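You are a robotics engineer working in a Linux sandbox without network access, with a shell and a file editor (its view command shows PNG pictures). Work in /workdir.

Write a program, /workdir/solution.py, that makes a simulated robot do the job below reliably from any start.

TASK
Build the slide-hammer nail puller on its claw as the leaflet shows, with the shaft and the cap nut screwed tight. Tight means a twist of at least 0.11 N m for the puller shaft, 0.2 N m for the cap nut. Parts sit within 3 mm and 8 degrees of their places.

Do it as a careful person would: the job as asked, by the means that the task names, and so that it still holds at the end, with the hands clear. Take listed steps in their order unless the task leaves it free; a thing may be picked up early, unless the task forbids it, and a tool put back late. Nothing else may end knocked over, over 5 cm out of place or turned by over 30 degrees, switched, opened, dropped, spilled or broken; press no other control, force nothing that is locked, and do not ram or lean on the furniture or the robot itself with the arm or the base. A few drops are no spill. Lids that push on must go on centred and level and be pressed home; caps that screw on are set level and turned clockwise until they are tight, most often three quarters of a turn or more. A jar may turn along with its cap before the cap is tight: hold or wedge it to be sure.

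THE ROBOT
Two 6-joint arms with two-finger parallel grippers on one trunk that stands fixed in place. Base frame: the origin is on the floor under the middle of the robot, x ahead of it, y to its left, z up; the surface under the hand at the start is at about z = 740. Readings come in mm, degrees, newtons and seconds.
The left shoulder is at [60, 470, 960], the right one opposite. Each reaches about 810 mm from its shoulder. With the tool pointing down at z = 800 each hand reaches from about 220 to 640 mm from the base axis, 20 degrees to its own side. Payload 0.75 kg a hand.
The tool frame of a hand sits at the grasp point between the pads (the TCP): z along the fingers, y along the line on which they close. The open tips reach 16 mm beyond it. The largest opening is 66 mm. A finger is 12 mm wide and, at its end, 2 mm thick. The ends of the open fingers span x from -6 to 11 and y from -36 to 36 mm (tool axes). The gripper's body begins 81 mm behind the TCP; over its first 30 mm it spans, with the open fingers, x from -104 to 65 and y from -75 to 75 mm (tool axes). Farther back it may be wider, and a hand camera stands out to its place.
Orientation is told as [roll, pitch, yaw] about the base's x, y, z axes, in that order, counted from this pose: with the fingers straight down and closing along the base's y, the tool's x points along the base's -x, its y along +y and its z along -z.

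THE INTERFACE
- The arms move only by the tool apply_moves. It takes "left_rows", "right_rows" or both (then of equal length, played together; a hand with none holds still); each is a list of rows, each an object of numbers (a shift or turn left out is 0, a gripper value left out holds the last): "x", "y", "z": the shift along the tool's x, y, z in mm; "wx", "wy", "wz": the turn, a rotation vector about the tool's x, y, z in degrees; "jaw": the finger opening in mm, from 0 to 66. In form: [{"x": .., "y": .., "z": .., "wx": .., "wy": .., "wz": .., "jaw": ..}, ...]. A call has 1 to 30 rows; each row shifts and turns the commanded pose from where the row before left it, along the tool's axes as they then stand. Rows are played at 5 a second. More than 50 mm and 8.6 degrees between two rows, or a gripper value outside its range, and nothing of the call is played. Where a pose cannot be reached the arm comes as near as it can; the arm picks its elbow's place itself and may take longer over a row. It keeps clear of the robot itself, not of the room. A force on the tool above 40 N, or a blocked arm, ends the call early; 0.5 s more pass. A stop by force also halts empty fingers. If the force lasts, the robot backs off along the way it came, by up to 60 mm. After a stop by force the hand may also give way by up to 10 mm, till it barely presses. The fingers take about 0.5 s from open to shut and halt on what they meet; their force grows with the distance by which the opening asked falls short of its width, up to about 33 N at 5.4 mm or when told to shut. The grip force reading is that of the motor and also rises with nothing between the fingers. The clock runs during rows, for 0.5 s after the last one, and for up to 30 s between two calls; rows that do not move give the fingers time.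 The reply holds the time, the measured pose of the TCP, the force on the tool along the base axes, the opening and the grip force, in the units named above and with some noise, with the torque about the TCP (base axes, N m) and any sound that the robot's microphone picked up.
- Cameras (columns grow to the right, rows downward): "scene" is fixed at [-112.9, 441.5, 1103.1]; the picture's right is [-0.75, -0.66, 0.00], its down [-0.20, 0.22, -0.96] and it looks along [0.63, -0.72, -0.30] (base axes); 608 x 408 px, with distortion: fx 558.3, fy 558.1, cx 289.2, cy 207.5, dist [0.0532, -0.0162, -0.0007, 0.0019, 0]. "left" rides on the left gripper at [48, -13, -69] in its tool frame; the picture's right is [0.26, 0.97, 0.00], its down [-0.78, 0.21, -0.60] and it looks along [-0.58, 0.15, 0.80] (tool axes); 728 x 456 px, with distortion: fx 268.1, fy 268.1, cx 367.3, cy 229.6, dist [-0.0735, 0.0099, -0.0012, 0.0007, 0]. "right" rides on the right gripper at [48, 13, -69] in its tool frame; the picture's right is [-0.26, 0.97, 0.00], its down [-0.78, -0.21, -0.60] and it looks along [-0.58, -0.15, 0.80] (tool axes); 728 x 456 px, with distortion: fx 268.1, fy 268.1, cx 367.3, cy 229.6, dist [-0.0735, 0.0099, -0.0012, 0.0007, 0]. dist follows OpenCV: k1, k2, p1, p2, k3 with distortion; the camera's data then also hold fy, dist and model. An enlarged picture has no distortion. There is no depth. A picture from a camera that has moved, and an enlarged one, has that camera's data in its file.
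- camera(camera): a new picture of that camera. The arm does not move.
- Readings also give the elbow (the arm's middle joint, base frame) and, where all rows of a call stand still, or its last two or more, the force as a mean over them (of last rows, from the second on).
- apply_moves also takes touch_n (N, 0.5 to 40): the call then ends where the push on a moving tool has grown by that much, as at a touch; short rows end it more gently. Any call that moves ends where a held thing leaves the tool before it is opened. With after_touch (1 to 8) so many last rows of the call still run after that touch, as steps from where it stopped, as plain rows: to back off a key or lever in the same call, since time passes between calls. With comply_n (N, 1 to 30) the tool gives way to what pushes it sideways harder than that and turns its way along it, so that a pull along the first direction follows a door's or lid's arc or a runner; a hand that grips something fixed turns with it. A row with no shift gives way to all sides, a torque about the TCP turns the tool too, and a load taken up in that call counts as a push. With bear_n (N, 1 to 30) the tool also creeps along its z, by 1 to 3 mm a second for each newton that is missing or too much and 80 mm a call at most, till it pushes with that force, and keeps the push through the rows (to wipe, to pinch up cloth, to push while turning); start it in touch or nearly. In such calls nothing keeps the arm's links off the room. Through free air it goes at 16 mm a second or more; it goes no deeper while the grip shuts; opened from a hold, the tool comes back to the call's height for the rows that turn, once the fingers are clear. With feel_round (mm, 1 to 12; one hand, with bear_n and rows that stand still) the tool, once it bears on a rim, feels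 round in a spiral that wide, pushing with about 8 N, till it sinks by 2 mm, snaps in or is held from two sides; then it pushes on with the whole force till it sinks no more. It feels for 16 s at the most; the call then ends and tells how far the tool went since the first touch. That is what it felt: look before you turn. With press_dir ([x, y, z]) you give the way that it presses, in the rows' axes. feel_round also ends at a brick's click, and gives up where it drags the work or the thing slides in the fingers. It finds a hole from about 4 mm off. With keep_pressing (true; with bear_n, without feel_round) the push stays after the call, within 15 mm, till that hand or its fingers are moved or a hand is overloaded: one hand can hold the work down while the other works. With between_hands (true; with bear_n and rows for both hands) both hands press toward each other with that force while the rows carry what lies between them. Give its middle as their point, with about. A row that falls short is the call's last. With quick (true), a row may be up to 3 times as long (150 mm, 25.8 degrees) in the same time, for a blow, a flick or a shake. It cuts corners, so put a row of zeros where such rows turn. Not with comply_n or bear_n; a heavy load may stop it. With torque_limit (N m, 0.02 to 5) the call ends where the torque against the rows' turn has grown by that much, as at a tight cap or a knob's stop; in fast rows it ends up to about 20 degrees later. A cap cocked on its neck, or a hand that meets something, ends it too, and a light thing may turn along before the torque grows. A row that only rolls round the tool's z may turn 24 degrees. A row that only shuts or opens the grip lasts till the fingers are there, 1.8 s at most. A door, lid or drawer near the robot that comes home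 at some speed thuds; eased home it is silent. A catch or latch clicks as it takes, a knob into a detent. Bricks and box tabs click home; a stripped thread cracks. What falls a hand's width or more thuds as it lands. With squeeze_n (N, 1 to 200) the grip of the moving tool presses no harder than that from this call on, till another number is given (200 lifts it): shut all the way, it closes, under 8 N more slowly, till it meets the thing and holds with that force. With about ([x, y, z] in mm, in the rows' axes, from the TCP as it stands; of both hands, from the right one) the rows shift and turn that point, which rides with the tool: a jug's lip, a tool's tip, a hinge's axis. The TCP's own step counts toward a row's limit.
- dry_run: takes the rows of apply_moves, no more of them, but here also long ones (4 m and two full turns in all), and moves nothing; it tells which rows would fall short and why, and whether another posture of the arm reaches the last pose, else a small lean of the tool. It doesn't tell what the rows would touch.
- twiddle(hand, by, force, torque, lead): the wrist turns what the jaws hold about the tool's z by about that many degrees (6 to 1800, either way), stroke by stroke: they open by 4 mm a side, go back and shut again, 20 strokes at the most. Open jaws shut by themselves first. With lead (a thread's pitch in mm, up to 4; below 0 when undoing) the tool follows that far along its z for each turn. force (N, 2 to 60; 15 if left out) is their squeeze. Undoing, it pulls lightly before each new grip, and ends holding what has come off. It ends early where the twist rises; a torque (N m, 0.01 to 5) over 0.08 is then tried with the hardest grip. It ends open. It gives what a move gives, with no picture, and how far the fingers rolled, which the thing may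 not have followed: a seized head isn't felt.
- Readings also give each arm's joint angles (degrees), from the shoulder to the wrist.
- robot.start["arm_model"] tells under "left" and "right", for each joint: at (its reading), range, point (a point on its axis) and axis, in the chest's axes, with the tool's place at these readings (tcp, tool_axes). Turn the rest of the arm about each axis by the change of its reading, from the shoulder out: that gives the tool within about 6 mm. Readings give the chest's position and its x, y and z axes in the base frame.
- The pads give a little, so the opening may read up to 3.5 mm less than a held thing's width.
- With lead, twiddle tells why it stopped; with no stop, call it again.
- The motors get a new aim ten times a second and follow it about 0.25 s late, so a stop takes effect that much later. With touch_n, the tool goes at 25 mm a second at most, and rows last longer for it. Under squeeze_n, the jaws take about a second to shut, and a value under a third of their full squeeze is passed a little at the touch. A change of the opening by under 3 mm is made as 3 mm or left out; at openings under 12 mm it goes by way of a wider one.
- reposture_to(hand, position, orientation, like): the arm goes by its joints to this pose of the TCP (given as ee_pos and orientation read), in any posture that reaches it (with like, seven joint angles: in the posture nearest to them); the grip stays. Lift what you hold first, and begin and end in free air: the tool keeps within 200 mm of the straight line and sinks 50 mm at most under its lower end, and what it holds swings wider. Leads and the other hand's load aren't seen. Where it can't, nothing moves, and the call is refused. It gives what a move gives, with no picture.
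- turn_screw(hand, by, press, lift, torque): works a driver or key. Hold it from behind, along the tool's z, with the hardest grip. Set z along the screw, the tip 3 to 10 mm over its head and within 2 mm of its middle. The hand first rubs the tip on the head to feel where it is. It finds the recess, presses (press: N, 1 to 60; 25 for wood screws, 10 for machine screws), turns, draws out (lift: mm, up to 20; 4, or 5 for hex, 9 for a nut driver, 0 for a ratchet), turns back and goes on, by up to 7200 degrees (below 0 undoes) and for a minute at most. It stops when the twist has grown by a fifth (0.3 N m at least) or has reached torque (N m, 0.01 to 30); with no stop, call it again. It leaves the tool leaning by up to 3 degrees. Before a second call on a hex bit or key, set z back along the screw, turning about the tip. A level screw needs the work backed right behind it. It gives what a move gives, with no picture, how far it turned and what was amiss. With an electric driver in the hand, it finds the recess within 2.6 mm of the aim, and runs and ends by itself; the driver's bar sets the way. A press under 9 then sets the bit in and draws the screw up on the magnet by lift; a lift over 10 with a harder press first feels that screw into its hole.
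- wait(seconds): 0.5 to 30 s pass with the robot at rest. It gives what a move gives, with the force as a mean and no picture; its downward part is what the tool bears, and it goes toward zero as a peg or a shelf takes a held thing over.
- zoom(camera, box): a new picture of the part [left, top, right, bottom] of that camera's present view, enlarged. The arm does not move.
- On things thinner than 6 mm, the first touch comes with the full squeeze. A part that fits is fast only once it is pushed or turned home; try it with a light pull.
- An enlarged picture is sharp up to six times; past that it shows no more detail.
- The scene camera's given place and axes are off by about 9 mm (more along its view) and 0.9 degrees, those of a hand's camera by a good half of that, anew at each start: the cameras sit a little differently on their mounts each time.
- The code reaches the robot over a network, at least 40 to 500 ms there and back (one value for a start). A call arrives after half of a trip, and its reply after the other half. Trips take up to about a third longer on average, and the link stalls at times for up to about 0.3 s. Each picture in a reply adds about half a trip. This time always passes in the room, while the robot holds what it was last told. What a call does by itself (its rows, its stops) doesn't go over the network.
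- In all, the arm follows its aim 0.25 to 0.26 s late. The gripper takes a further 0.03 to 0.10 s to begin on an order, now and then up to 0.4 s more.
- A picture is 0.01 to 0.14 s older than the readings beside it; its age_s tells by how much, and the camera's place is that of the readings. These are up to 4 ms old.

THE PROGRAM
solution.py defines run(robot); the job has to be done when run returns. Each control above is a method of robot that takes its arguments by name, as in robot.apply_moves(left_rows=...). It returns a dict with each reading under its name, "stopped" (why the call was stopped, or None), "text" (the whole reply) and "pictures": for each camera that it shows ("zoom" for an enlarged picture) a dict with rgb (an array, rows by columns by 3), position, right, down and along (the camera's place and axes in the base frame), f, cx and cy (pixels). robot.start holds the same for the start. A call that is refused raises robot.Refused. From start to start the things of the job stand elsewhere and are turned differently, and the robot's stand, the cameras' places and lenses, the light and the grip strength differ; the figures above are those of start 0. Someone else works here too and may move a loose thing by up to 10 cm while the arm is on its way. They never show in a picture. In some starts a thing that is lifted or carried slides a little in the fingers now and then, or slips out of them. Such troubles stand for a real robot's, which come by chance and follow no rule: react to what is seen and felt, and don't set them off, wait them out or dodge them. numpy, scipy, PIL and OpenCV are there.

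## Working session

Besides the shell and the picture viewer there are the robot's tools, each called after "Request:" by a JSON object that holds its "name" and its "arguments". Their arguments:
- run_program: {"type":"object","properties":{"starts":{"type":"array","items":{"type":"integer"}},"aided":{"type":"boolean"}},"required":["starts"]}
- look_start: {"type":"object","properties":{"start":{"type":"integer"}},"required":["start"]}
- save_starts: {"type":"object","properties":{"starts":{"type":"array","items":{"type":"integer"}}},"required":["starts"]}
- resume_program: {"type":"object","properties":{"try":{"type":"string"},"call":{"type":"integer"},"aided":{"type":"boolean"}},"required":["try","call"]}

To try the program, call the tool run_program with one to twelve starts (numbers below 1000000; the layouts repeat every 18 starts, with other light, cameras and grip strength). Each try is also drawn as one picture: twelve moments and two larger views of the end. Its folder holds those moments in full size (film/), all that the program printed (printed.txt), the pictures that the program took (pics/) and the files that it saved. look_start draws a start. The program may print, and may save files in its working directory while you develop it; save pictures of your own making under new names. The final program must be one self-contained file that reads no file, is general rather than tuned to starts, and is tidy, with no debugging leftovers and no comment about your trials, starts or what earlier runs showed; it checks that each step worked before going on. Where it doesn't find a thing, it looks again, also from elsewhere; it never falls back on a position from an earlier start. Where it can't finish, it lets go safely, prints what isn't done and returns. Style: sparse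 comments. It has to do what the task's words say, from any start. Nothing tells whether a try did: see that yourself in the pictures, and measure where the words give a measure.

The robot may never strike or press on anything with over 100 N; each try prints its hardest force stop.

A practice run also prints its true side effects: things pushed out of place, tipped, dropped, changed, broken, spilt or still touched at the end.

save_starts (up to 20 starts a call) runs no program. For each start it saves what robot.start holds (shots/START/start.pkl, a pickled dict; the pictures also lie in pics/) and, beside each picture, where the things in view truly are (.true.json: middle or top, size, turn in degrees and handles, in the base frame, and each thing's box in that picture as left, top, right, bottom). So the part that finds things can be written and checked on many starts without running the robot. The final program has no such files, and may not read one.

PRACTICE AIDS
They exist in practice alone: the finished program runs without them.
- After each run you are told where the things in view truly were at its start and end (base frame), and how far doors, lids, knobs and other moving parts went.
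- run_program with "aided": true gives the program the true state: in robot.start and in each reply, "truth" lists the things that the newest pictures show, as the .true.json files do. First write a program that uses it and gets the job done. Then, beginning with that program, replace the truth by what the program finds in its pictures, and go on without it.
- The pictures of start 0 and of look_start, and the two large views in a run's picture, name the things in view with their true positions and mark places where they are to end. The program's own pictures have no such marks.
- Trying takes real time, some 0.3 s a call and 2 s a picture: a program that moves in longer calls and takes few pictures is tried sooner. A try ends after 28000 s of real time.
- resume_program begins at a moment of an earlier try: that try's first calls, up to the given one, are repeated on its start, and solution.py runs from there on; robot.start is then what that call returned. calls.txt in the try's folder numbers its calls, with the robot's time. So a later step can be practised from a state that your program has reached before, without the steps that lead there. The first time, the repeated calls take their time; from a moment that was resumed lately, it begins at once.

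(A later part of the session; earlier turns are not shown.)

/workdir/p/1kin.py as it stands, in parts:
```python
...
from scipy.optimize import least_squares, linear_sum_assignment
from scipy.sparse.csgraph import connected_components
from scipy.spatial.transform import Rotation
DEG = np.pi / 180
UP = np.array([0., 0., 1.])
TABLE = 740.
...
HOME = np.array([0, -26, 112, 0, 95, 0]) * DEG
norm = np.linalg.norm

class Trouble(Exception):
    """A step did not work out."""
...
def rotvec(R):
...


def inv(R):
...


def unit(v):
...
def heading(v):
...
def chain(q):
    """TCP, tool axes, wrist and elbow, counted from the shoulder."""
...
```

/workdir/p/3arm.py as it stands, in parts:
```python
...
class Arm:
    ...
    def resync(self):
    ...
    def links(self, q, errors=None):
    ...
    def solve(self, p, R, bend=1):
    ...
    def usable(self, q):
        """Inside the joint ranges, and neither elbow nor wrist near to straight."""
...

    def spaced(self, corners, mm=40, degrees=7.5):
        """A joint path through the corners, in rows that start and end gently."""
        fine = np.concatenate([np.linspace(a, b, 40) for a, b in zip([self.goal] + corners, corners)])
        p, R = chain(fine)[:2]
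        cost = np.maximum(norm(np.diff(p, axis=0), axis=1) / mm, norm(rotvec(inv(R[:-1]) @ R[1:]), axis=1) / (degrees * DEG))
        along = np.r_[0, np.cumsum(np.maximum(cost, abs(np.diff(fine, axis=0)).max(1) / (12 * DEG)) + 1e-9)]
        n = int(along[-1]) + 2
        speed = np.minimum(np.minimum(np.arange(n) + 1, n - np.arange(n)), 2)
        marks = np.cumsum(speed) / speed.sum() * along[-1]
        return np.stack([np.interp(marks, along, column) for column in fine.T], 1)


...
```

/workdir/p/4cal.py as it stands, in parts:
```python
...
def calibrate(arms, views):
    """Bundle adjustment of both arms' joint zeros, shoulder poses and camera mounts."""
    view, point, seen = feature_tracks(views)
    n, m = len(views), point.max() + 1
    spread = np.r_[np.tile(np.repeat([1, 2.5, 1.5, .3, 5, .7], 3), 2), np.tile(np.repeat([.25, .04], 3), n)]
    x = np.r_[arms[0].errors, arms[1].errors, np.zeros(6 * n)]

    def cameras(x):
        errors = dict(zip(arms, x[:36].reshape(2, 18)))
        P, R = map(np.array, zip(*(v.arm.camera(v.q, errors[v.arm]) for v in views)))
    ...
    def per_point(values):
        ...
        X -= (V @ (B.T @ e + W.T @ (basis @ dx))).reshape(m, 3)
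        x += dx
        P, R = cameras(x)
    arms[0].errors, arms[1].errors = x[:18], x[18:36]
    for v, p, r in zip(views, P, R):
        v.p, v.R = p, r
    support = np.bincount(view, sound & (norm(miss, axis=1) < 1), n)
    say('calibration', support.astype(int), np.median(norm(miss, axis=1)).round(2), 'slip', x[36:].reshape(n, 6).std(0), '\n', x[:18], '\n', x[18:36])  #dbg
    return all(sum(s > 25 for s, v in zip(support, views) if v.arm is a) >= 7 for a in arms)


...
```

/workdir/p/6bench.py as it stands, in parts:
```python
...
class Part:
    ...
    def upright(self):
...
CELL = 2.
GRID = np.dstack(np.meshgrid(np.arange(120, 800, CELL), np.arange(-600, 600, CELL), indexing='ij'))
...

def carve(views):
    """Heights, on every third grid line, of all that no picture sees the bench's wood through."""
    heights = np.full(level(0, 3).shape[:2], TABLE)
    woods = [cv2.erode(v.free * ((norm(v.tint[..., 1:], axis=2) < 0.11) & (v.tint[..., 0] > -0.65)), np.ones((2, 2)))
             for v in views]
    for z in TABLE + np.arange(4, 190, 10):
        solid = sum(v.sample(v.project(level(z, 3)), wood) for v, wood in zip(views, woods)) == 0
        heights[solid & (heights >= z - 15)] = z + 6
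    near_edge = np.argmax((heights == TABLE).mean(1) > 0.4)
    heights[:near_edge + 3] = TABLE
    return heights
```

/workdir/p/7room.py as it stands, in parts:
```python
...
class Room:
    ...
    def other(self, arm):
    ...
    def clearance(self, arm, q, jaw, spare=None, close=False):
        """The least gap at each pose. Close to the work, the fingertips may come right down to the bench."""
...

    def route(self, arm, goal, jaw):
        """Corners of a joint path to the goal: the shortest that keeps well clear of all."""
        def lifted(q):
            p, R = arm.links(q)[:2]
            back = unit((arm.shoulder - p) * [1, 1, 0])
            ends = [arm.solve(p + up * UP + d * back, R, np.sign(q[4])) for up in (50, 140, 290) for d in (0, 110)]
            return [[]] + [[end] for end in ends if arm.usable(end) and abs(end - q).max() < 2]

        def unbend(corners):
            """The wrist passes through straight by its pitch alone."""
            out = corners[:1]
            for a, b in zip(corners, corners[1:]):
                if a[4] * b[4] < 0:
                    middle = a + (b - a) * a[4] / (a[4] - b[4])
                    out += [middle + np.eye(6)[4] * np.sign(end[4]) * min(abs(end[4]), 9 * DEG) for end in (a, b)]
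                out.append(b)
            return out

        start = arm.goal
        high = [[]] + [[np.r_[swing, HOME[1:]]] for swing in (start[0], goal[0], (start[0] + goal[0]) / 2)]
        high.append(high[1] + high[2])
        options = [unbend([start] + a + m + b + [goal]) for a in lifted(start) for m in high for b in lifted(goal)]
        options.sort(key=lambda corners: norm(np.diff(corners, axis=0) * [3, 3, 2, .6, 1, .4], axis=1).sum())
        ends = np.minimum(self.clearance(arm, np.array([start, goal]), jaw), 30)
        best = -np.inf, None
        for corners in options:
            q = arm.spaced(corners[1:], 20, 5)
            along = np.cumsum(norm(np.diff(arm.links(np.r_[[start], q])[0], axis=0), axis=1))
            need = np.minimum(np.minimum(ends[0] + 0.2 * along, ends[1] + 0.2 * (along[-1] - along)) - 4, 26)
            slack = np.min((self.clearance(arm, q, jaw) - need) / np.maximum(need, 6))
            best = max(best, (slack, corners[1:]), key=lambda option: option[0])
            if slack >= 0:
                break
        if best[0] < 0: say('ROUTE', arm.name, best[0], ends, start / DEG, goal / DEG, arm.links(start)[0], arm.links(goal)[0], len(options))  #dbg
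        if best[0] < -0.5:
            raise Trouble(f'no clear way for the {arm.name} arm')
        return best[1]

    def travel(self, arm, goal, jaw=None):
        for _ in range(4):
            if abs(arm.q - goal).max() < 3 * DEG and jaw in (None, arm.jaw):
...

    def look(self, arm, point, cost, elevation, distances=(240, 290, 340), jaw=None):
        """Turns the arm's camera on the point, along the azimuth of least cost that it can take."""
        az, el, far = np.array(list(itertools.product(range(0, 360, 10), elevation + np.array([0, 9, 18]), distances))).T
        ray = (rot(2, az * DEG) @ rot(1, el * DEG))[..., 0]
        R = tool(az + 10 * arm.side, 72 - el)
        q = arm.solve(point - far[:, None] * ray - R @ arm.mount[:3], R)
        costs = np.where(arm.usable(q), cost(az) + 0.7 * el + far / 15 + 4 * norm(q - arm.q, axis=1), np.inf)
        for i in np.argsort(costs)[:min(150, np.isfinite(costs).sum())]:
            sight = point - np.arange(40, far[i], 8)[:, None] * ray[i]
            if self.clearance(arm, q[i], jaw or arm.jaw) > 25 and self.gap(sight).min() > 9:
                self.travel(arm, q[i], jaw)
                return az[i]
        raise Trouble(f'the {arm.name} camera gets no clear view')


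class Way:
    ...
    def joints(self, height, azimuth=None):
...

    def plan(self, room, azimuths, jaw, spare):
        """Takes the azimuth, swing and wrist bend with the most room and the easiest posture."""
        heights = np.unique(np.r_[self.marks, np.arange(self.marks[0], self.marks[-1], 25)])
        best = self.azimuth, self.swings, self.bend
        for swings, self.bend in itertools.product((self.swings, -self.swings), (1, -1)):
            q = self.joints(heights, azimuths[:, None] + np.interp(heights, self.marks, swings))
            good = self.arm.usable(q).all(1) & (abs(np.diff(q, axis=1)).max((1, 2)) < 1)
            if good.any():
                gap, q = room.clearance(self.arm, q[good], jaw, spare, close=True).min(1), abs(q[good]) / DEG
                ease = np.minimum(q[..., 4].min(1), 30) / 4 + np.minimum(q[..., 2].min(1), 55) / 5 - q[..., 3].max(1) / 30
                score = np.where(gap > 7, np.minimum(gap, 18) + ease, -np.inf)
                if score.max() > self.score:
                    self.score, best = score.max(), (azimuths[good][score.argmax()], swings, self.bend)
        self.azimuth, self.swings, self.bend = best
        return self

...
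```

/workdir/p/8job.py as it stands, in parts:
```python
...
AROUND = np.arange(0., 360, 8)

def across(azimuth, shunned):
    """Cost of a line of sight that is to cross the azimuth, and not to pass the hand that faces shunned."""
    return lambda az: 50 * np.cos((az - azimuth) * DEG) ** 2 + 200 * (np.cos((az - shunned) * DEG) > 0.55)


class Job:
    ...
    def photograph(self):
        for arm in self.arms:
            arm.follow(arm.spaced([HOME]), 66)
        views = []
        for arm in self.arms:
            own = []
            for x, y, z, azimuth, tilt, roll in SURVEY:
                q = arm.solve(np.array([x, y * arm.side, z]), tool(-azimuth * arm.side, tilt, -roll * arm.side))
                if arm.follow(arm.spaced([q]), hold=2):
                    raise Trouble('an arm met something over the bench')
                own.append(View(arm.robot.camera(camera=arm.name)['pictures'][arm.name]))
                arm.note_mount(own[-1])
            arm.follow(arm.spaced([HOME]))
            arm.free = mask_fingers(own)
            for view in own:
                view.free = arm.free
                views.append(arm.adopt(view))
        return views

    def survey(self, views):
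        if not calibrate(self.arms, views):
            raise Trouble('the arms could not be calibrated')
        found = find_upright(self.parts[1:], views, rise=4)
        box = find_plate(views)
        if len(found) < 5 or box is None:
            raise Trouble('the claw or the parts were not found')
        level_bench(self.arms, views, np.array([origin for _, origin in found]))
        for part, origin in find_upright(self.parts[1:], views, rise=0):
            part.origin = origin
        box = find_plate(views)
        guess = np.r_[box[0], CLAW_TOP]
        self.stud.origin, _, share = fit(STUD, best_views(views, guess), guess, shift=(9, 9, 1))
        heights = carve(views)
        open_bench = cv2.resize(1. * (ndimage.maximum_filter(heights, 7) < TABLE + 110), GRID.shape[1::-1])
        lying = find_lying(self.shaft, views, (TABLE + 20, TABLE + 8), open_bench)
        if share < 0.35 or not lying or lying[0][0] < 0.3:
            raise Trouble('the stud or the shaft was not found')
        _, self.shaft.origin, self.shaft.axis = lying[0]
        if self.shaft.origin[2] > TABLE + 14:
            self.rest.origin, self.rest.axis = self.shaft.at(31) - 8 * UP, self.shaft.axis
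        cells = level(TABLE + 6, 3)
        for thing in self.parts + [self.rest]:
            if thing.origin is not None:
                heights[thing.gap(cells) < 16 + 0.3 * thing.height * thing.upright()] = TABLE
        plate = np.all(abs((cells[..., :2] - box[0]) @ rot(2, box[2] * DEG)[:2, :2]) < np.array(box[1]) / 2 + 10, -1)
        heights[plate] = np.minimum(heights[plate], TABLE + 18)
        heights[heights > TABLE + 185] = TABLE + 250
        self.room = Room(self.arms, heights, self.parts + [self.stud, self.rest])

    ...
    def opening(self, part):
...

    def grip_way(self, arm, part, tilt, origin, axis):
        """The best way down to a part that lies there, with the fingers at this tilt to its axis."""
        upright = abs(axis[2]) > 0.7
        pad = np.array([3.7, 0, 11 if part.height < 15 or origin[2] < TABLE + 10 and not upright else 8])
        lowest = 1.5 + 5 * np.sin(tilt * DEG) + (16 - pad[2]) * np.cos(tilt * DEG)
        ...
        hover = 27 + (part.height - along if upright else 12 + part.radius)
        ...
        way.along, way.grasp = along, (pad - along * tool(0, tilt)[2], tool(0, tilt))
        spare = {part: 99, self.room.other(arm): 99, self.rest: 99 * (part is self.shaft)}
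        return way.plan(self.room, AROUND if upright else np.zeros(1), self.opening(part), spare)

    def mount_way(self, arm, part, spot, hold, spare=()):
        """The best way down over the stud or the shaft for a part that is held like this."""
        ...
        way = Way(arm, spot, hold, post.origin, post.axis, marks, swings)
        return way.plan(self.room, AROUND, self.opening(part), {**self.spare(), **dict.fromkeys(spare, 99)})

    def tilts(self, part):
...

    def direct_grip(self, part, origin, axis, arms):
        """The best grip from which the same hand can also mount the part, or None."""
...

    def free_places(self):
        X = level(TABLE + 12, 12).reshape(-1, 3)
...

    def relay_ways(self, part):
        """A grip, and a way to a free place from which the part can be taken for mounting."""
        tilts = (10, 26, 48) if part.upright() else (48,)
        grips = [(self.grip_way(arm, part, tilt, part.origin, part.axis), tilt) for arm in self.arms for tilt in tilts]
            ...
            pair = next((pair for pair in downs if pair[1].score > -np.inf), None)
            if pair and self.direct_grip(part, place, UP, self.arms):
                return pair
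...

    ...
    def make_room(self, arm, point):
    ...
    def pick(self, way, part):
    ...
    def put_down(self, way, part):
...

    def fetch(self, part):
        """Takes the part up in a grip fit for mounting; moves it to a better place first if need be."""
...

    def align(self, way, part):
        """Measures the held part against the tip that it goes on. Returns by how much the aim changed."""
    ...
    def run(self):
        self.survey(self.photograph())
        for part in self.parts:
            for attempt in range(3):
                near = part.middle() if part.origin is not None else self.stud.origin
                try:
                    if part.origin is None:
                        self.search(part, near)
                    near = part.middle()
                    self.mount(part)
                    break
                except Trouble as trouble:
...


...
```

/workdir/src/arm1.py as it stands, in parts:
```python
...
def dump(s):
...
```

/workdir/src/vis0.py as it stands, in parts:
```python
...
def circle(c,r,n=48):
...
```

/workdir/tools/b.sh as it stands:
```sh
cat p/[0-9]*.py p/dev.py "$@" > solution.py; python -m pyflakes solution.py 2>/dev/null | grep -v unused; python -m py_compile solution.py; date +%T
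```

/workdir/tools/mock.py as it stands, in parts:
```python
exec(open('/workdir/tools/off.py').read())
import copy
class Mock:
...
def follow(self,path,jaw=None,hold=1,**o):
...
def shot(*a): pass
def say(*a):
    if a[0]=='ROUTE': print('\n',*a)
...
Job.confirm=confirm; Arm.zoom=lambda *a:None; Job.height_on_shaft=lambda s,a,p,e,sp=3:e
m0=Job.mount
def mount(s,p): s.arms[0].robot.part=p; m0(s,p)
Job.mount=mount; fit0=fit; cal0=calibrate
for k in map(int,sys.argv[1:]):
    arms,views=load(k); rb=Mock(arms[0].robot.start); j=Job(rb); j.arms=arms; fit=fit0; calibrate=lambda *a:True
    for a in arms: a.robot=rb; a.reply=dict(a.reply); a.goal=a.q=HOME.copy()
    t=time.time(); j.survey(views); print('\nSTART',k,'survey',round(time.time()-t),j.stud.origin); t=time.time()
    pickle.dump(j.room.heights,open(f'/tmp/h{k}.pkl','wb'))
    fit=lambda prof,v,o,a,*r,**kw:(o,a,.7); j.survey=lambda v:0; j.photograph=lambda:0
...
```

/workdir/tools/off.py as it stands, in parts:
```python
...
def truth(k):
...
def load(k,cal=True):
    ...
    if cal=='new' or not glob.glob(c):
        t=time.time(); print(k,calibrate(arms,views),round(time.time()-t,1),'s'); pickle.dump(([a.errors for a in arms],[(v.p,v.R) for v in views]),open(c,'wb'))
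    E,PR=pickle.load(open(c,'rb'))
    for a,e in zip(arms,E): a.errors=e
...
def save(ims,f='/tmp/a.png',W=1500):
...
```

```bash
cd /workdir; python - <<'E'
s=open('p/7room.py').read()
a=s.index('    def route(self'); b=s.index('    def look(self')
s=s[:a]+'''    def route(self, arm, goal, jaw):
        """A short joint path to the goal that keeps well clear of all, and the gaps along it."""
        nodes = [arm.goal, goal]
        for q in nodes[:2]:
            p, R = arm.links(q)[:2]
            back = unit((arm.shoulder - p) * [1, 1, 0])
            side = np.cross(UP, back)
            shifts = [up * UP + out for up in (0, 50, 140, 290) for out in (0, 110 * back, 70 * side, -70 * side)][1:]
            ends = arm.solve(p + shifts, R, np.sign(q[4]))
            nodes += list(ends[arm.usable(ends) & (abs(ends - q).max(1) < 2)]) + [np.r_[q[0], HOME[1:]]]
        nodes = np.array(nodes)
        spare = self.clearance(arm, nodes, jaw)
        nodes = nodes[(spare > 12) | (np.arange(len(nodes)) < 2)]
        cost, known = norm((nodes[:, None] - nodes) * REACH, axis=2) + 40, {}
        while True:
            onward, stops = dijkstra(cost, indices=1, return_predecessors=True)[1], [0]
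            while stops[-1] != 1:
                stops.append(onward[stops[-1]])
            legs = list(zip(stops, stops[1:]))
            if all(leg in known for leg in legs):
                break
            for a, b in set(legs) - set(known):
                q = joint_line(nodes[a], nodes[b])
                gap = self.clearance(arm, q, jaw)
                known[a, b], known[b, a] = (q, gap), (q[::-1], gap[::-1])
                risk = (np.maximum(28 - gap, 0) / 7) ** 2 + 30 * np.maximum(6 - gap, 0) ** 2
                cost[a, b] = cost[b, a] = cost[a, b] * (1 + risk.mean())
        path, gaps = (np.concatenate(column) for column in zip(*(known[leg] for leg in legs)))
        if gaps.min() < 15: say('ROUTE', arm.name, gaps.min(), spare[:2], len(legs), len(known) // 2)  #dbg
        if gaps.min() < min(4, spare[:2].min() - 3):
            raise Trouble(f'no clear way for the {arm.name} arm')
        return path, gaps

    def travel(self, arm, goal, jaw=None):
        for _ in range(4):
            if abs(arm.q - goal).max() < 3 * DEG and jaw in (None, arm.jaw):
                return
            path, gaps = self.route(arm, goal, jaw or arm.jaw)
            stopped = arm.follow(paced(path, np.clip(ndimage.minimum_filter(gaps, 5) / 32, 0.3, 1)), jaw)
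            if not stopped and abs(arm.q - goal).max() < 12 * DEG:
                return
            say('OFF', arm.name, stopped, (arm.q - goal) / DEG)  #dbg
            arm.resync()
        raise Trouble(f'the {arm.name} arm does not get to its place')

'''+s[b:]
open('p/7room.py','w').write(s)
s=open('p/3arm.py').read()
a=s.index('    def spaced(self'); b=s.index('def say(')
s=s[:a].rstrip()+'''


def joint_line(a, b):
    """Close steps from one posture to another; the wrist passes through straight by its pitch alone."""
    corners = [a, b]
    if a[4] * b[4] < 0:
        middle = a + (b - a) * a[4] / (a[4] - b[4])
        corners[1:1] = [middle + np.eye(6)[4] * np.clip(end[4], -9 * DEG, 9 * DEG) for end in (a, b)]
    return np.concatenate([np.linspace(u, v, int(norm((v - u) * REACH) / 12) + 2) for u, v in zip(corners, corners[1:])])


def paced(path, speed=1.):
    """Picks rows along a path of close steps, so that the move starts and ends gently."""
    p, R = chain(path)[:2]
    rows = np.max([norm(np.diff(p, axis=0), axis=1) / 40, norm(rotvec(inv(R[:-1]) @ R[1:]), axis=1) / (7.5 * DEG),
                   abs(np.diff(path, axis=0)).max(1) / (12 * DEG)], 0)
    along = np.cumsum(np.r_[0, rows + 1e-9] / speed)
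    n = int(along[-1]) + 2
    steps = np.minimum(np.minimum(np.arange(n) + 1, n - np.arange(n)), 2)
    return np.stack([np.interp(np.cumsum(steps) / steps.sum() * along[-1], along, column) for column in path.T], 1)


'''+s[b:]
open('p/3arm.py','w').write(s)
s=open('p/8job.py').read()
s=s.replace('arm.spaced([HOME])','paced(joint_line(arm.goal, HOME))').replace('arm.spaced([q])','paced(joint_line(arm.goal, q))')
open('p/8job.py','w').write(s)
s=open('p/1kin.py').read()
s=s.replace("norm = np.linalg.norm","REACH = np.array([550, 550, 400, 160, 250, 100])  # about how far each joint swings the hand, per radian\nnorm = np.linalg.norm").replace('import connected_components','import connected_components, dijkstra')
open('p/1kin.py','w').write(s)
E
sed -i "s/print('\\\\n',\*a)/print(' R',round(a[2]),a[3].round(),a[4:],end=';')/" tools/mock.py; (python tools/mock.py 0 1 3 5 7 > /tmp/m1 2>&1 & python tools/mock.py 9 11 13 15 16 > /tmp/m2 2>&1; wait); cat /tmp/m1 /tmp/m2 | sed -E 's/mount [a-z]+ [a-z]+ //g; s/\[[-0-9. ]*\] (-?1) /\1 /g; s/\[[-0. ]*\]//g; s/  */ /g; s/\.0//g; s/reach [a-z]+ [a-z]+/re/g; s/right/r/g; s/left/l/g' | cut -c1-900
```

```text
START 0 survey 27 [ 453. -152.6 770. ]
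 | pulle r 15 r 48 -1 36; re -1 55 108.9 -31.1 ; re -1 50 108.9 -31.1 ; | anvil r 50 r 304 1 33.7; R 8 [40. 8.] (4, 57); | rubbe r 26 R 8 [ 8. 30.] (4, 57); | rubbe r 26 | rubbe r 50 r 304 1 33.7; | slidi r 50 r 304 1 31.4; R 14 [34. 14.] (2, 11); | stop r 48 r 312 1 35; R 14 [14. 34.] (3, 25); | brass r 26 r 40 1 36.3; | leath r 26 r 40 1 36.3; | white r 26 r 40 1 36.3; | leath r 26 r 40 1 36.3; | brass r 26 r 40 1 36.3; | cap n r 26 r 40 1 36.3; re -1 90 108.9 -31.1 ;
 robot 984 cpu 8

START 1 survey 25 [453.3 -98.2 770.4]
 | pulle r 15 r 48 -1 35.7; re -1 65 113.4 -26.6 ; re -1 50 128.4 -11.6 ; | anvil r 50 r 128 1 33.6; | rubbe l 50 l 272 1 31.9; | slidi r 50 r 128 1 31.4; | stop r 26 r 40 1 36.3; R 13 [37. 14.] (4, 68); | brass r 48 r 120 1 34.9; R 12 [14. 33.] (3, 60); TROUBLE leather grip no hand can get at the leather grip;
 robot 517 cpu 3

START 3 survey 25 [452.9 -96.9 770.8]
 | pulle r 15 r 56 -1 35.8; re -1 65 113.5 -26.5 ; re -1 50 98.5 -36.5 ; | anvil r 50 r 320 1 33.7; | rubbe r 50 r 320 1 33.7; R 13 [44. 14.] (4, 105); | slidi r 50 r 320 1 31.5; R 13 [14. 35.] (3, 47); | stop r 26 r 32 1 36.3; | brass r 38 r 32 1 36; | leath r 26 r 32 1 36.3; | white r 26 r 32 1 36.3; | leath r 26 r 32 1 36.3; | brass r 26 r 32 1 36.3; | cap n r 26 r 32 1 36.3; re -1 90 113.5 -26.5 ;
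 robot 941 cpu 7

START 5 survey 28 [ 452.8 -101.5 770.4]
 | pulle r 15 r 48 -1 35.8; re -1 65 113.2 -26.8 ; re -1 50 113.2 -26.8 ; | anvil r 10 | anvil r 10 | anvil r 50 r 128 1 33.7; | rubbe r 50 r 128 1 33.7; | slidi r 50 r 128 1 31.4; | stop r 26 r 40 1 36.3; TROUBLE brass ferrule no hand can get at the brass ferrule;
 robot 494 cpu 4

START 7 survey 29 [ 446.8 -104.7 770.3]
 | pulle r 15 r 48 -1 35.8; re -1 55 113.4 -26.6 ; re -1 50 113.4 -26.6 ; TROUBLE anvil ring no hand can get at the anvil ring;
 robot 211 cpu 0

START 9 survey 28 [ 449.1 -153. 770.4]
 | pulle r 15 r 32 -1 35.8; re -1 65 109.2 -30.8 ; re -1 50 109.2 -30.8 ; | anvil r 50 r 136 1 33.8; R -6 [-6. 23.] (2, 29); | rubbe r 50 r 136 1 33.8; R -6 [-6. 22.] (2, 35); | slidi r 50 r 136 1 31.5; R -4 [-4. 10.] (4, 21); | stop r 38 r 64 1 35.4; R 9 [ 9. 34.] (3, 33); | brass r 26 r 40 1 36.3; TROUBLE leather grip no hand can get at the leather grip;
 robot 518 cpu 4

START 11 survey 26 [ 446.8 -100.9 770.4]
 | pulle r 15 r 32 -1 35.7; re -1 55 113.7 -26.3 ; re 1 50 18.7 -51.3 ; | anvil r 50 r 320 1 33.6; | rubbe l 26 | rubbe l 26 | rubbe r 50 r 128 1 33.6; R 10 [10. 22.] (2, 9); | slidi r 50 r 128 1 31.4; R 11 [ 11. 194.] (1, 33); | stop l 48 l 320 1 33.4; | brass r 26 r 40 1 36.3; | leath l 48 l 312 1 33.4; | white r 26 r 40 1 36.3; R 14 [41. 14.] (2, 36); | leath r 26 r 40 1 36.3; R 14 [14. 34.] (2, 32); TROUBLE brass ferrule no hand can get at the brass ferrule;
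 robot 696 cpu 6

START 13 survey 26 [ 452.1 -102.3 770.1]
 | pulle r 15 r 48 -1 35.7; re -1 55 113.2 -26.8 ; re 1 50 23.2 -51.8 ; | anvil r 10 | anvil r 10 | anvil r 50 r 320 1 33.6; | rubbe r 10 | rubbe r 10 | rubbe r 50 r 320 1 33.6; | slidi r 50 r 320 1 31.4; | stop r 26 r 48 1 36.3; | brass l 48 l 312 1 33.6; | leath r 26 r 48 1 36.3; | white r 38 r 48 1 36.2; | leath l 48 l 312 1 33.3; | brass r 38 r 48 1 36.2; | cap n r 26 r 48 1 36.3; re 1 48 113.2 -26.8 ;
 robot 1016 cpu 7

START 15 survey 28 [550.2 2.4 770.2]
 | pulle r 15 r 8 -1 33.9; re -1 75 93.9 -6.1 ; re 1 50 83.9 53.9 ; | anvil l 10 | anvil l 10 | anvil l 50 l 288 1 33.2; | rubbe r 50 r 72 1 32.8; | slidi l 50 l 288 1 29.9; | stop l 48 l 304 1 34.6; | brass r 48 r 56 1 34.4; | leath l 48 l 304 1 34.6; | white l 10 | white l 10 | white l 48 l 304 1 34.9; | leath l 48 l 304 1 34.7; | brass r 48 r 56 1 34.5; | cap n l 48 l 304 1 34.8; re -1 90 6.4 -98.6 ;
 robot 1067 cpu 4

START 16 survey 29 [508.4 -50. 770.6]
 | pulle r 15 r 32 -1 35.8; re -1 65 113.1 -26.9 ; re 1 50 108.1 83.1 ; | anvil l 50 l 280 1 32.4; | rubbe l 50 l 280 1 32.5; | slidi r 50 r 96 1 31.2; | stop l 48 l 304 1 33.9; | brass r 38 r 40 1 36.2; | leath l 48 l 304 1 33.7; | white r 38 r 40 1 36.2; | leath r 38 r 40 1 36.2; | brass r 38 r 40 1 36.2; | cap n r 38 r 40 1 36.2; re -1 90 113.1 -26.9 ;
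 robot 956 cpu 3
```

```bash
cd /workdir; cat > /tmp/t.py <<'E'
exec(open('/workdir/tools/off.py').read())
ims=[]
for k in [1,5,7,9,11,13]:
    h=pickle.load(open(f'/tmp/h{k}.pkl','rb')); im=cv2.applyColorMap(np.clip((h-740)*2.5,0,255).astype(np.uint8),cv2.COLORMAP_JET)[...,::-1].copy(); im[h==740]=60
    im=cv2.resize(im,None,fx=3.5,fy=3.5,interpolation=0)
    for n,c in truth(k):
        u=((c[:2]-[120,-600])/6+.5)*3.5; cv2.circle(im,(int(u[1]),int(u[0])),6,(255,255,255),1); cv2.putText(im,n[:3],(int(u[1])+6,int(u[0])),0,.35,(255,255,255))
    cv2.putText(im,str(k),(5,15),0,.6,(255,255,255),2); ims.append(im)
save(ims)
E
python /tmp/t.py
```

```text
(no output)
```

View /tmp/a.png

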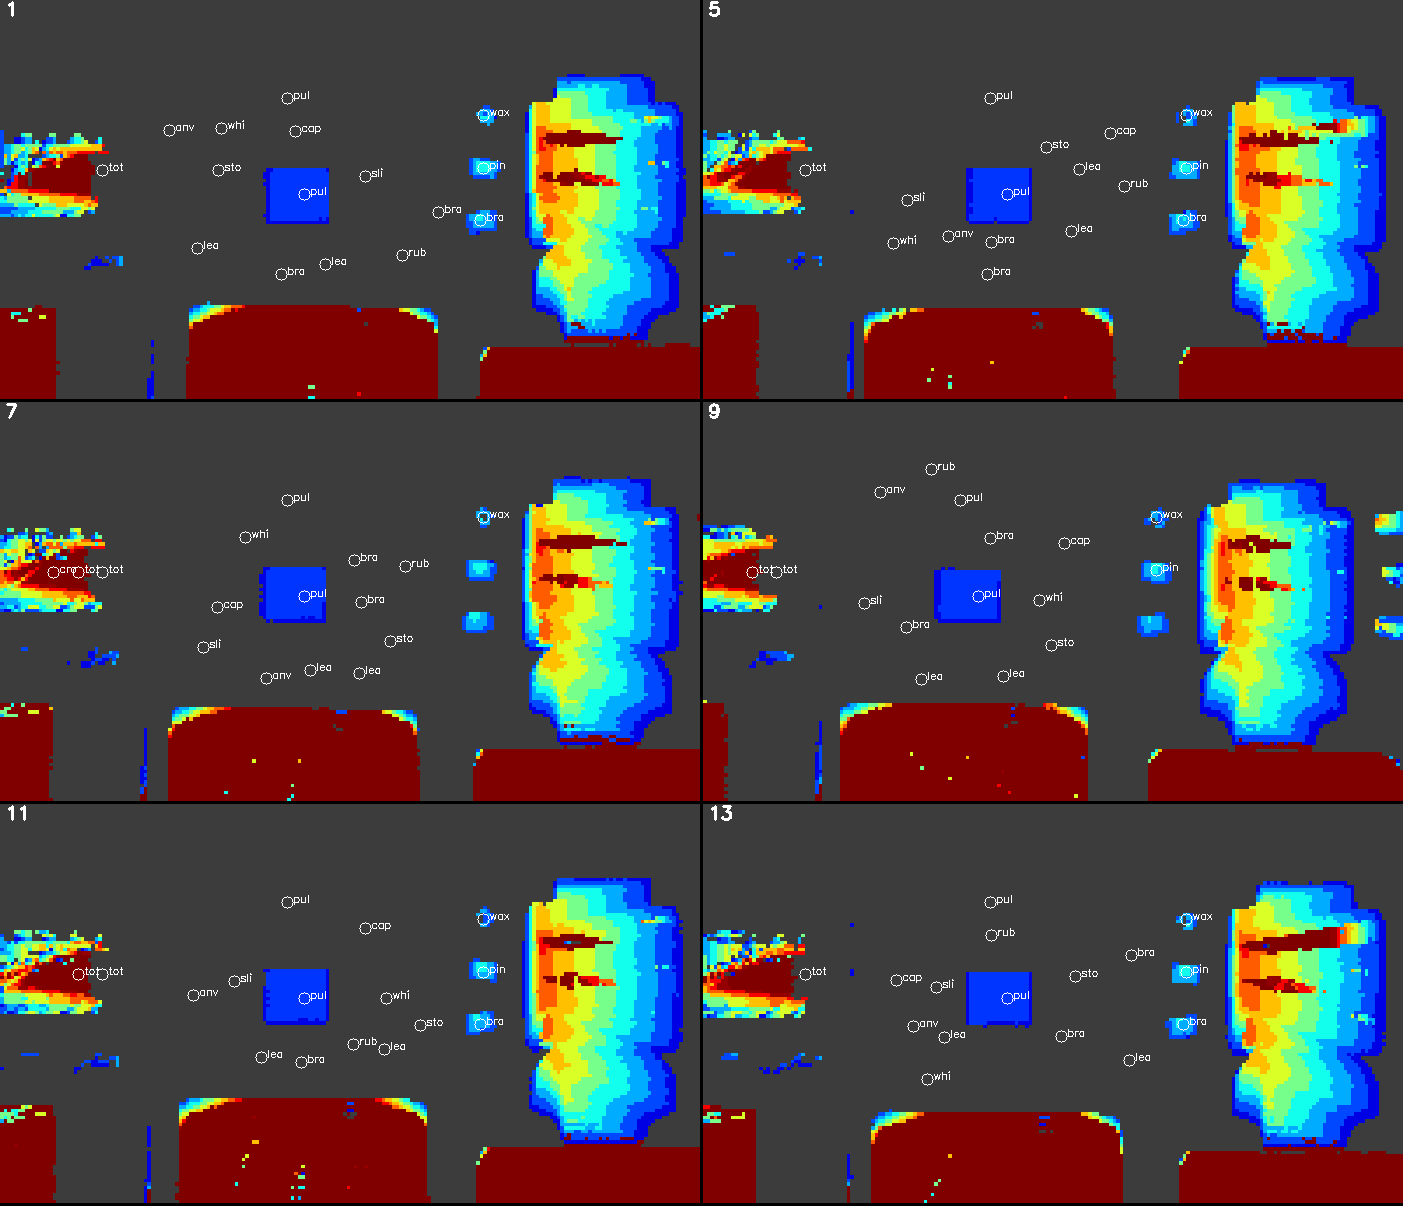

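```bash
cd /workdir; python - <<'E'
s=open('p/4cal.py').read()
s=s.replace('''    """Bundle adjustment of both arms' joint zeros, shoulder poses and camera mounts."""''','''    """Bundle adjustment of both arms' joint zeros, shoulder poses and camera mounts. Returns the features' places."""''')
s=s.replace('''    return all(sum(s > 25 for s, v in zip(support, views) if v.arm is a) >= 7 for a in arms)
''','''    if any(sum(s > 25 for s, v in zip(support, views) if v.arm is a) < 7 for a in arms):
        raise Trouble('the arms could not be calibrated')
    return X[per_point(1. * (sound & (norm(miss, axis=1) < 1))) >= 3]
''')
open('p/4cal.py','w').write(s)
s=open('tools/off.py').read()
s=s.replace("t=time.time(); print(k,calibrate(arms,views),round(time.time()-t,1),'s'); pickle.dump(([a.errors for a in arms],[(v.p,v.R) for v in views]),open(c,'wb'))","X=calibrate(arms,views); pickle.dump(([a.errors for a in arms],[(v.p,v.R) for v in views],X),open(c,'wb'))").replace("E,PR=pickle.load(open(c,'rb'))","E,PR,arms[0].X=pickle.load(open(c,'rb'))")
open('tools/off.py','w').write(s)
E
rm /tmp/cal*.pkl; cat > /tmp/t.py <<'E'
exec(open('/workdir/tools/off.py').read())
def say(*a): pass
for k in map(int,sys.argv[1:]):
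    arms,views=load(k); X=arms[0].X; C=[c for n,c in truth(k) if 'claw' in n][0]
    P=X[(X[:,0]>C[0]+170)&(abs(X[:,1]-C[1])<170)&(X[:,2]>755)]
    A=np.c_[np.ones(len(P)),P[:,2]-740,P[:,1]-C[1]]; u=least_squares(lambda u:A@u-P[:,0],[C[0]+200,.3,0],loss='cauchy').x
    print(k,len(X),len(P),(u-[C[0],0,0]).round(3).tolist(),np.mean(abs(A@u-P[:,0])<3).round(2),P[:,2].max().round())
E
(python /tmp/t.py 0 1 3 5 7 & python /tmp/t.py 9 11 13 15 16; wait)
```

```text
9 965 497 [186.801, 0.571, 0.015] 0.98 1011.0
11 1006 518 [175.086, 0.578, 0.012] 0.97 1003.0
13 680 318 [199.54, 0.577, 0.016] 0.97 1002.0
15 1098 400 [147.338, 0.592, 0.125] 0.95 1004.0
16 937 420 [196.555, 0.563, 0.026] 0.97 1011.0
0 838 318 [199.598, 0.583, 0.016] 0.96 999.0
1 994 428 [194.685, 0.578, 0.025] 0.96 1001.0
3 965 483 [162.07, 0.572, -0.021] 0.96 1006.0
5 1018 468 [200.49, 0.58, -0.012] 0.94 1001.0
7 754 352 [195.614, 0.582, 0.024] 0.97 1000.0
```

```bash
cd /workdir; python - <<'E'
s=open('p/6bench.py').read()
s=s.replace('''def carve(views):''','''def carve(views, features):''')
s=s.replace('''    heights[:near_edge + 3] = TABLE
    return heights
''','''    heights[:near_edge + 3] = TABLE
    tall, count = ndimage.label(heights > TABLE + 185)
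    owner = ndimage.map_coordinates(tall, ((features[:, :2] - GRID[0, 0]) / (3 * CELL)).T, order=0, mode='nearest')
    for k in range(1, count + 1):
        heights[tall == k] = TABLE + 290
        X = features[(owner == k) & (features[:, 2] > TABLE + 15)]
        if len(X) > 40:  # a printed board that leans is drawn in by the plane of its features
            middle = np.median(X, 0)
            plane = least_squares(lambda u: (X - middle) @ [u[0], u[1], -1] + u[2], np.zeros(3), loss='soft_l1')
            if np.mean(abs(plane.fun) < 6) > 0.7:
                board = (GRID[::3, ::3][tall == k] - middle[:2]) @ plane.x[:2] + plane.x[2] + middle[2]
                heights[tall == k] = np.clip(board + 15, TABLE + 15, TABLE + 290)
    return heights
''')
open('p/6bench.py','w').write(s)
s=open('p/8job.py').read()
s=s.replace('''        if not calibrate(self.arms, views):
            raise Trouble('the arms could not be calibrated')
''','''        features = calibrate(self.arms, views)
''').replace('carve(views)','carve(views, features)').replace('''        heights[heights > TABLE + 185] = TABLE + 250
''','').replace('maximum_filter(heights, 7) < TABLE + 110','maximum_filter(heights, 11) < TABLE + 60')
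open('p/8job.py','w').write(s)
E
sed -i 's/calibrate=lambda \*a:True/calibrate=lambda *a:arms[0].X/' tools/mock.py
cat > tools/mk.sh <<'E'
(python tools/mock.py 0 1 3 5 7 > /tmp/m1 2>&1 & python tools/mock.py 9 11 13 15 16 > /tmp/m2 2>&1; wait); cat /tmp/m1 /tmp/m2 | sed -E 's/mount [a-z]+ [a-z]+ [a-z]+ [0-9.]+ \[[-0-9. ]*\] -?1 [0-9.]+;//g; s/\[[-0. ]*\]//g; s/  */ /g; s/\.[0-9]?//g; s/reach [a-z]+ [a-z]+/re/g; s/ ([lr]) /\1/g' | tr -d '\n' | sed 's/START/\n/g' | cut -c1-700
E
sh tools/mk.sh
```

```text
 0 survey 27 [ 453 -152 770 ] | puller15 re -1 55 108 -31 ; re -1 50 108 -31 ; | anvilr50 | rubber10 | rubber10 | rubber50 | slidir50 R 14 [34 14] (2, 11); | stopr48 R 14 [14 34] (3, 25); | brassr26 | leathr26 | whiter26 | leathr26 | brassr26 | cap nr26 re -1 90 108 -31 ; robot 983 cpu 9
 1 survey 23 [453 -98 770] | puller15 re -1 65 113 -26 ; re -1 50 128 -11 ; | anvilr50 | rubbel50 | slidir50 | stopr26 | brassr38 TROUBLE leather grip no hand can get at the leather grip; robot 510 cpu 3
 3 survey 27 [452 -96 770] | puller15 re -1 65 113 -26 ; re -1 50 98 -36 ; | anvilr50 | rubber50 | slidir50 | stopr26 | brassr26 | leathr26 | whiter26 | leathr26 | brassr26 | cap nr26 re -1 90 113 -26 ; robot 940 cpu 7
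 5 survey 26 [ 452 -101 770] | puller15 re -1 65 113 -26 ; re -1 50 113 -26 ; | anvilr10 | anvilr10 | anvilr50 | rubber50 | slidir50 | stopr26 TROUBLE brass ferrule no hand can get at the brass ferrule; robot 494 cpu 4
 7 survey 27 [ 446 -104 770] | puller15 re -1 55 113 -26 ; re -1 50 113 -26 ; | anvilr26 | anvilr26 | anvilr50 | rubber50 | slidir50 R -15 [34 13] (3, 39); TROUBLE stop collar no clear way for the right arm; robot 455 cpu 5
 9 survey 28 [ 449 -153 770] | puller15 re -1 65 109 -30 ; re -1 50 109 -30 ; | anvilr50 | rubber50 | slidir50 R 10 [34 10] (4, 34); | stopr38 R 9 [ 9 34] (3, 33); | brassr26 TROUBLE leather grip no hand can get at the leather grip; robot 512 cpu 3
 11 survey 25 [ 446 -100 770] | puller15 re -1 55 113 -26 ; re 1 50 18 -51 ; | anvilr50 | rubbel26 | rubbel26 | rubber50 | slidir50 | stopl48 | brassr26 | leathl48 | whiter26 | leathr26 TROUBLE brass ferrule no hand can get at the brass ferrule; robot 692 cpu 5
 13 survey 27 [ 452 -102 770] | puller15 re -1 55 113 -26 ; re 1 50 23 -51 ; | anvilr10 | anvilr10 | anvilr50 | rubber10 | rubber10 | rubber50 | slidir50 | stopr26 | brassl48 | leathr26 | whiter26 | leathl48 | brassr38 | cap nr26 re 1 48 113 -26 ; robot 1017 cpu 7
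 15 survey 28 [550 2 770] | puller15 re -1 75 93 -6 ; re 1 50 83 53 ; | anvill10 | anvill10 | anvill50 | rubber50 | slidil50 | stopl48 | brassr48 | leathl48 | whitel10 | whitel10 | whitel48 | leathl48 | brassr48 | cap nl48 re -1 90 6 -98 ; robot 1068 cpu 4
 16 survey 26 [508 -50 770] | puller15 re -1 65 113 -26 ; re 1 50 108 83 ; | anvill50 | rubbel50 | slidir50 | stopl48 | brassr38 | leathl48 | whiter38 | leathr38 | brassr38 | cap nr38 re -1 90 113 -26 ; robot 957 cpu 4
```

```bash
cd /workdir; cat > /tmp/t.py <<'E'
import sys; sys.argv=['',]
exec(open('/workdir/tools/mock.py').read())
for k,xy in((5,(587,-105)),(1,(572,-43))):
    arms,views=load(k); rb=Mock(arms[0].robot.start); j=Job(rb); j.arms=arms; calibrate=lambda *a:arms[0].X
    for a in arms: a.robot=rb; a.reply=dict(a.reply); a.goal=a.q=HOME.copy()
    j.survey(views); print(j.room.heights[80:112:2,88].astype(int))
    j.shaft.origin,j.shaft.axis=j.stud.origin,UP
    p=min(j.parts[1:],key=lambda p:norm(p.origin[:2]-xy)); print(p.name,p.origin)
    for a in arms:
      for tilt in (10,26,38,48):
        w=j.grip_way(a,p,tilt,p.origin,UP); best=[]
        for az in AROUND:
            q=w.joints(np.array([0,27.]),az+np.zeros(2))
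            if a.usable(q).all(): best.append((int(az),int(j.room.clearance(a,q,48,{p:99},True).min())))
        print(a.name,tilt,best[::2] if len(best)<30 else best[::4])
E
python /tmp/t.py
```

```text
[740 740 740 740 755 771 792 812 833 854 874 895 916 936 957 978]
brass ferrule [ 589.7 -117.4  740. ]
left 10 []
left 26 []
left 38 []
left 48 []
right 10 []
right 26 [(0, -1), (16, 17), (32, 12), (48, 10), (64, 8), (80, 12), (352, -11)]
right 38 [(0, -29), (16, 5), (32, 5), (48, 6), (64, 7), (80, 1), (344, -30)]
right 48 [(0, -32), (16, 2), (56, 2), (72, 9), (88, 1), (352, -40)]
[740 740 740 740 760 781 801 822 843 864 884 905 926 947 968 790]
leather grip [572.1 -42.4 740. ]
left 10 []
left 26 []
left 38 []
left 48 []
right 10 []
right 26 [(24, -34), (40, -12), (56, 9)]
right 38 [(8, -12), (24, -40), (40, -14), (56, 5), (72, 13)]
right 48 [(0, 5), (16, -29), (56, 1), (72, 6)]
```

```bash
cd /workdir; python - <<'E'
s=open('p/7room.py').read()
s=s.replace('''            shifts = [up * UP + out for up in (0, 50, 140, 290) for out in (0, 110 * back, 70 * side, -70 * side)][1:]
''','''            outs = 0, 110 * back, 70 * side, -70 * side, -90 * R[:, 2]
            shifts = [up * UP + out for up in (0, 50, 140, 290) for out in outs][1:]
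''')
s=s.replace('def plan(self, room, azimuths, jaw, spare):','def plan(self, room, azimuths, jaw, spare, cost=np.zeros_like):')
s=s.replace("np.minimum(gap, 18) + ease, -np.inf)","np.minimum(gap, 18) + ease - cost(azimuths[good] + swings[-2]), -np.inf)")
open('p/7room.py','w').write(s)
s=open('p/8job.py').read()
s=s.replace('''def across(azimuth, shunned):
    """Cost of a line of sight that is to cross the azimuth, and not to pass the hand that faces shunned."""
    return lambda az: 50 * np.cos((az - azimuth) * DEG) ** 2 + 200 * (np.cos((az - shunned) * DEG) > 0.55)
''','''def across(azimuth, shunned, weight=50):
    """A cost that is low across the azimuth, and high along the shunned one."""
    return lambda az: weight * (np.cos((az - azimuth) * DEG) ** 2 + 4 * (np.cos((az - shunned) * DEG) > 0.55))
''')
s=s.replace('''        return way.plan(self.room, AROUND, self.opening(part), {**self.spare(), **dict.fromkeys(spare, 99)})
''','''        sight = heading(post.origin - self.room.other(arm).shoulder)
        spare = {**self.spare(), **dict.fromkeys(spare, 99)}
        return way.plan(self.room, AROUND, self.opening(part), spare, across(sight, sight, 10))
''')
s=s.replace("def grip_way(self, arm, part, tilt, origin, axis):","def grip_way(self, arm, part, tilt, origin, axis, berth=0):")
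s=s.replace("spare = {part: 99, self.room.other(arm): 99,","spare = {self.shaft: -berth, part: 99, self.room.other(arm): 99,")
a=s.index('    def direct_grip'); b=s.index('    def free_places')
s=s[:a]+'''    def direct_grip(self, part, origin, axis, berth=0):
        """The best grip from which the same hand can also mount the part, or None."""
        options = []
        for arm, tilt in itertools.product(self.arms, self.tilts(part)):
            way = self.grip_way(arm, part, tilt, origin, axis, berth)
            if way.score > -np.inf:
                score = way.score + self.mount_way(arm, part, *way.grasp, [part, self.room.other(arm)]).score
                options.append((score - norm(self.stud.origin - arm.shoulder) / 30, way))
        score, way = max(options, key=lambda option: option[0], default=(-np.inf, None))
        return way if score > -np.inf else None

    def handy(self, part, place):
        """Whether the part could be taken from there with room to spare once its turn has come."""
        earlier = [(p, p.origin, p.axis) for p in self.parts[:self.parts.index(part)]]
        for p, _, _ in earlier:
            p.origin, p.axis = self.stud.origin if p is self.shaft else None, UP
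        way = self.direct_grip(part, place, UP, berth=10)
        for p, p.origin, p.axis in earlier:
            pass
        return way is not None

'''+s[b:]
s=s.replace('''        for p, p.origin, p.axis in earlier:
            pass
''','''        for p, origin, axis in earlier:
            p.origin, p.axis = origin, axis
''')
s=s.replace("tilts = (10, 26, 48) if part.upright()","tilts = (10, 20, 30, 40, 48, 55) if part.upright()").replace("self.direct_grip(part, place, UP, self.arms)","self.handy(part, place)")
a=s.index('    def fetch'); b=s.index('    def align')
s=s[:a]+'''    def relay(self, part):
        way, down = self.relay_ways(part)
        self.pick(way, part)
        self.make_room(way.arm, down.base)
        self.put_down(down, part)

    def fetch(self, part):
        """Takes the part up in a grip fit for mounting; moves it to a better place first if need be."""
        if self.direct_grip(part, part.origin, part.axis) is None:
            self.relay(part)
        way = self.direct_grip(part, part.origin, part.axis, berth=10) or self.direct_grip(part, part.origin, part.axis)
        if way is None:
            raise Trouble(f'no hand can get at the {part.name}')
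        self.pick(way, part)
        return way.arm

'''+s[b:]
s=s.replace('''        self.survey(self.photograph())
''','''        self.survey(self.photograph())
        for part in self.parts[1:]:
            if part.origin is not None and not self.handy(part, part.origin):
                try:
                    self.relay(part)
                except Trouble as trouble:
                    say('TROUBLE', part.name, trouble)
                    if any(arm.load for arm in self.arms):
                        return
''')
open('p/8job.py','w').write(s)
E
sed -i 's/mount \[a-z\]+ \[a-z\]+ \[a-z\]+ \[0-9.\]+ /mount [a-z]+ [a-z]+ [a-z]+ ([0-9.]+) /; s/-?1 \[0-9.\]+;\/\/g/-?1 [0-9.]+;\/@\\1\/g/' tools/mk.sh; sh tools/mk.sh
```

```text
 0 survey 27 [ 453 -152 770 ]Traceback (most recent call last): File "/workdir/tools/mockpy", line 30, in <module> jrun(); print('\n robot',round(rbt),'cpu',round(timetime()-t)) ~~~~~^^ File "<string>", line 1422, in run File "<string>", line 1207, in relay File "<string>", line 1180, in pick File "<string>", line 941, in begin File "<string>", line 866, in travel File "/workdir/tools/mockpy", line 9, in follow selfjaw=jaw; P=rbpart; rbhexn=0 ^^^^^^^AttributeError: 'Mock' object has no attribute 'part' Did you mean: 'start'?
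 9 survey 27 [ 449 -153 770]Traceback (most recent call last): File "/workdir/tools/mockpy", line 30, in <module> jrun(); print('\n robot',round(rbt),'cpu',round(timetime()-t)) ~~~~~^^ File "<string>", line 1422, in run File "<string>", line 1207, in relay File "<string>", line 1180, in pick File "<string>", line 941, in begin File "<string>", line 866, in travel File "/workdir/tools/mockpy", line 9, in follow selfjaw=jaw; P=rbpart; rbhexn=0 ^^^^^^^AttributeError: 'Mock' object has no attribute 'part' Did you mean: 'start'?
```

```bash
cd /workdir; wc -l p/*.py | tr '\n' ' '; python - <<'E'
s=open('tools/mock.py').read()
s=s.replace('''m0=Job.mount
def mount(s,p): s.arms[0].robot.part=p; m0(s,p)
Job.mount=mount;''','''m0=Job.pick
def pick(s,w,p): s.arms[0].robot.part=p; m0(s,w,p)
Job.pick=pick;''')
s=s.replace("t=time.time(); j.survey(views);","t=time.time(); j.survey(views);")
open('tools/mock.py','w').write(s)
E
sh tools/mk.sh
```

```text
   99 p/1kin.py    50 p/2view.py   199 p/3arm.py   122 p/4cal.py    77 p/5fit.py   214 p/6bench.py   199 p/7room.py   489 p/8job.py    25 p/dev.py  1474 total 
 0 survey 30 [ 453 -152 770 ] | rubber20 | rubber20 | stopr40 | stopr40 | puller15 @32 re -1 55 108 -31 ; re -1 50 108 -31 ; | anvilr50 @0 | rubber50 @0 | slidir50 @0 | stopr26 @32 | brassr26 @32 | leathr26 @32 | whiter26 @32 | leathr26 @32 | brassr26 @32 | cap nr26 @32 re -1 90 108 -31 ; robot 1001 cpu 15
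 1 survey 27 [453 -98 770] | leathr30 | leathr30 | puller15 @32 re -1 65 113 -26 ; re -1 50 128 -11 ; | anvilr50 @8 | rubbel50 @336 | slidir50 @8 | stopr26 @40 | brassr38 @32 | leathr26 @40 | whiter26 @40 | leathr26 @32 | brassl48 @312 | cap nr26 @32 re -1 90 113 -26 ; robot 973 cpu 11
 3 survey 30 [452 -96 770] | puller15 @40 re -1 65 113 -26 ; re -1 50 98 -36 ; | anvilr50 @8 | rubber50 @8 R 13 [44 13] (2, 72); | slidir50 @8 | stopr26 @32 | brassr26 @32 | leathr26 @32 | whiter26 @32 | leathr26 @32 | brassr26 @32 | cap nr26 @32 re -1 90 113 -26 ; robot 936 cpu 11
 5 survey 28 [ 452 -101 770] | anvilr10 | anvilr10 | brassr20 | brassr20 | puller15 @32 re -1 65 113 -26 ; re -1 50 113 -26 ; | anvilr50 @8 | rubber50 @8 | slidir50 @8 | stopr26 @40 | brassr26 @40 | leathr26 @40 | whiter26 @40 | leathl48 @312 R 14 [31 34] (2, 24); | brassr26 @40 | cap nr26 @40 re 1 48 108 -26 ; robot 1018 cpu 12
 7 survey 26 [ 446 -104 770] | anvilr20 | anvilr20 | puller15 @32 re -1 55 113 -26 ; re -1 50 113 -26 ; | anvilr50 @0 | rubber50 @0 | slidir50 @8 | stopr48 @16 | brassr26 @40 | leathl48 @312 | whiter26 @32 | leathr38 @40 | brassr26 @32 | cap nr26 @32 re 1 48 113 -26 ; robot 980 cpu 10
 9 survey 29 [ 449 -153 770] | leathr30 | leathr30 | puller15 @32 re -1 65 109 -30 ; re -1 50 109 -30 ; | anvilr50 @0 | rubber50 @0 | slidir50 @0 | stopr38 @16 | brassr26 @32 | leathr26 @32 | whiter26 @32 | leathr26 @32 | brassr26 @32 | cap nr26 @32 re 1 48 109 -30 ; robot 975 cpu 13
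 11 survey 29 [ 446 -100 770] | rubber30 | rubber30 | puller15 @32 re -1 55 113 -26 ; re 1 50 18 -51 ; | anvilr50 @0 | rubber50 @0 | slidir50 @8 | stopl48 @312 | brassr26 @32 | leathl48 @312 | whiter26 @32 | leathr26 @32 R 7 [38 7] (3, 51); | brassr40 R 9 [ 9 28] (3, 42); | brassr40 | brassr26 @32 | cap nr26 @32 re 1 48 113 -26 ; robot 1032 cpu 12
 13 survey 29 [ 452 -102 770] | anvilr10 | anvilr10 | rubber10 | rubber10 | puller15 @32 re -1 55 113 -26 ; re 1 50 23 -51 ; | anvilr50 @0 | rubber50 @0 | slidir50 @8 | stopr26 @32 | brassl48 @312 | leathr26 @32 | whiter26 @32 | leathl48 @312 | brassr38 @32 | cap nr26 @32 re 1 48 113 -26 ; robot 1002 cpu 12
 15 survey 28 [550 2 770] | anvill10 | anvill10 | whitel20 | whitel20 | puller15 @48 re -1 75 93 -6 ; re 1 50 83 53 ; | anvill50 @288 | rubber50 @72 | slidil50 @288 | stopl48 @304 | brassr48 @48 | leathl48 @304 | whitel48 @312 | leathl48 @304 | brassr48 @56 | cap nl48 @304 re -1 90 6 -98 ; robot 1061 cpu 6
 16 survey 29 [508 -50 770] | puller15 @48 re -1 65 113 -26 ; re 1 50 108 83 ; | anvill50 @336 | rubbel50 @336 | slidir50 @16 | stopl48 @320 | brassr38 @40 | leathl48 @320 | whiter38 @40 | leathr38 @40 | brassr38 @40 | cap nr38 @40 re -1 90 113 -26 ; robot 954 cpu 7
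```

```bash
cd /workdir
sh tools/b.sh
```

```text
07:28:41
```

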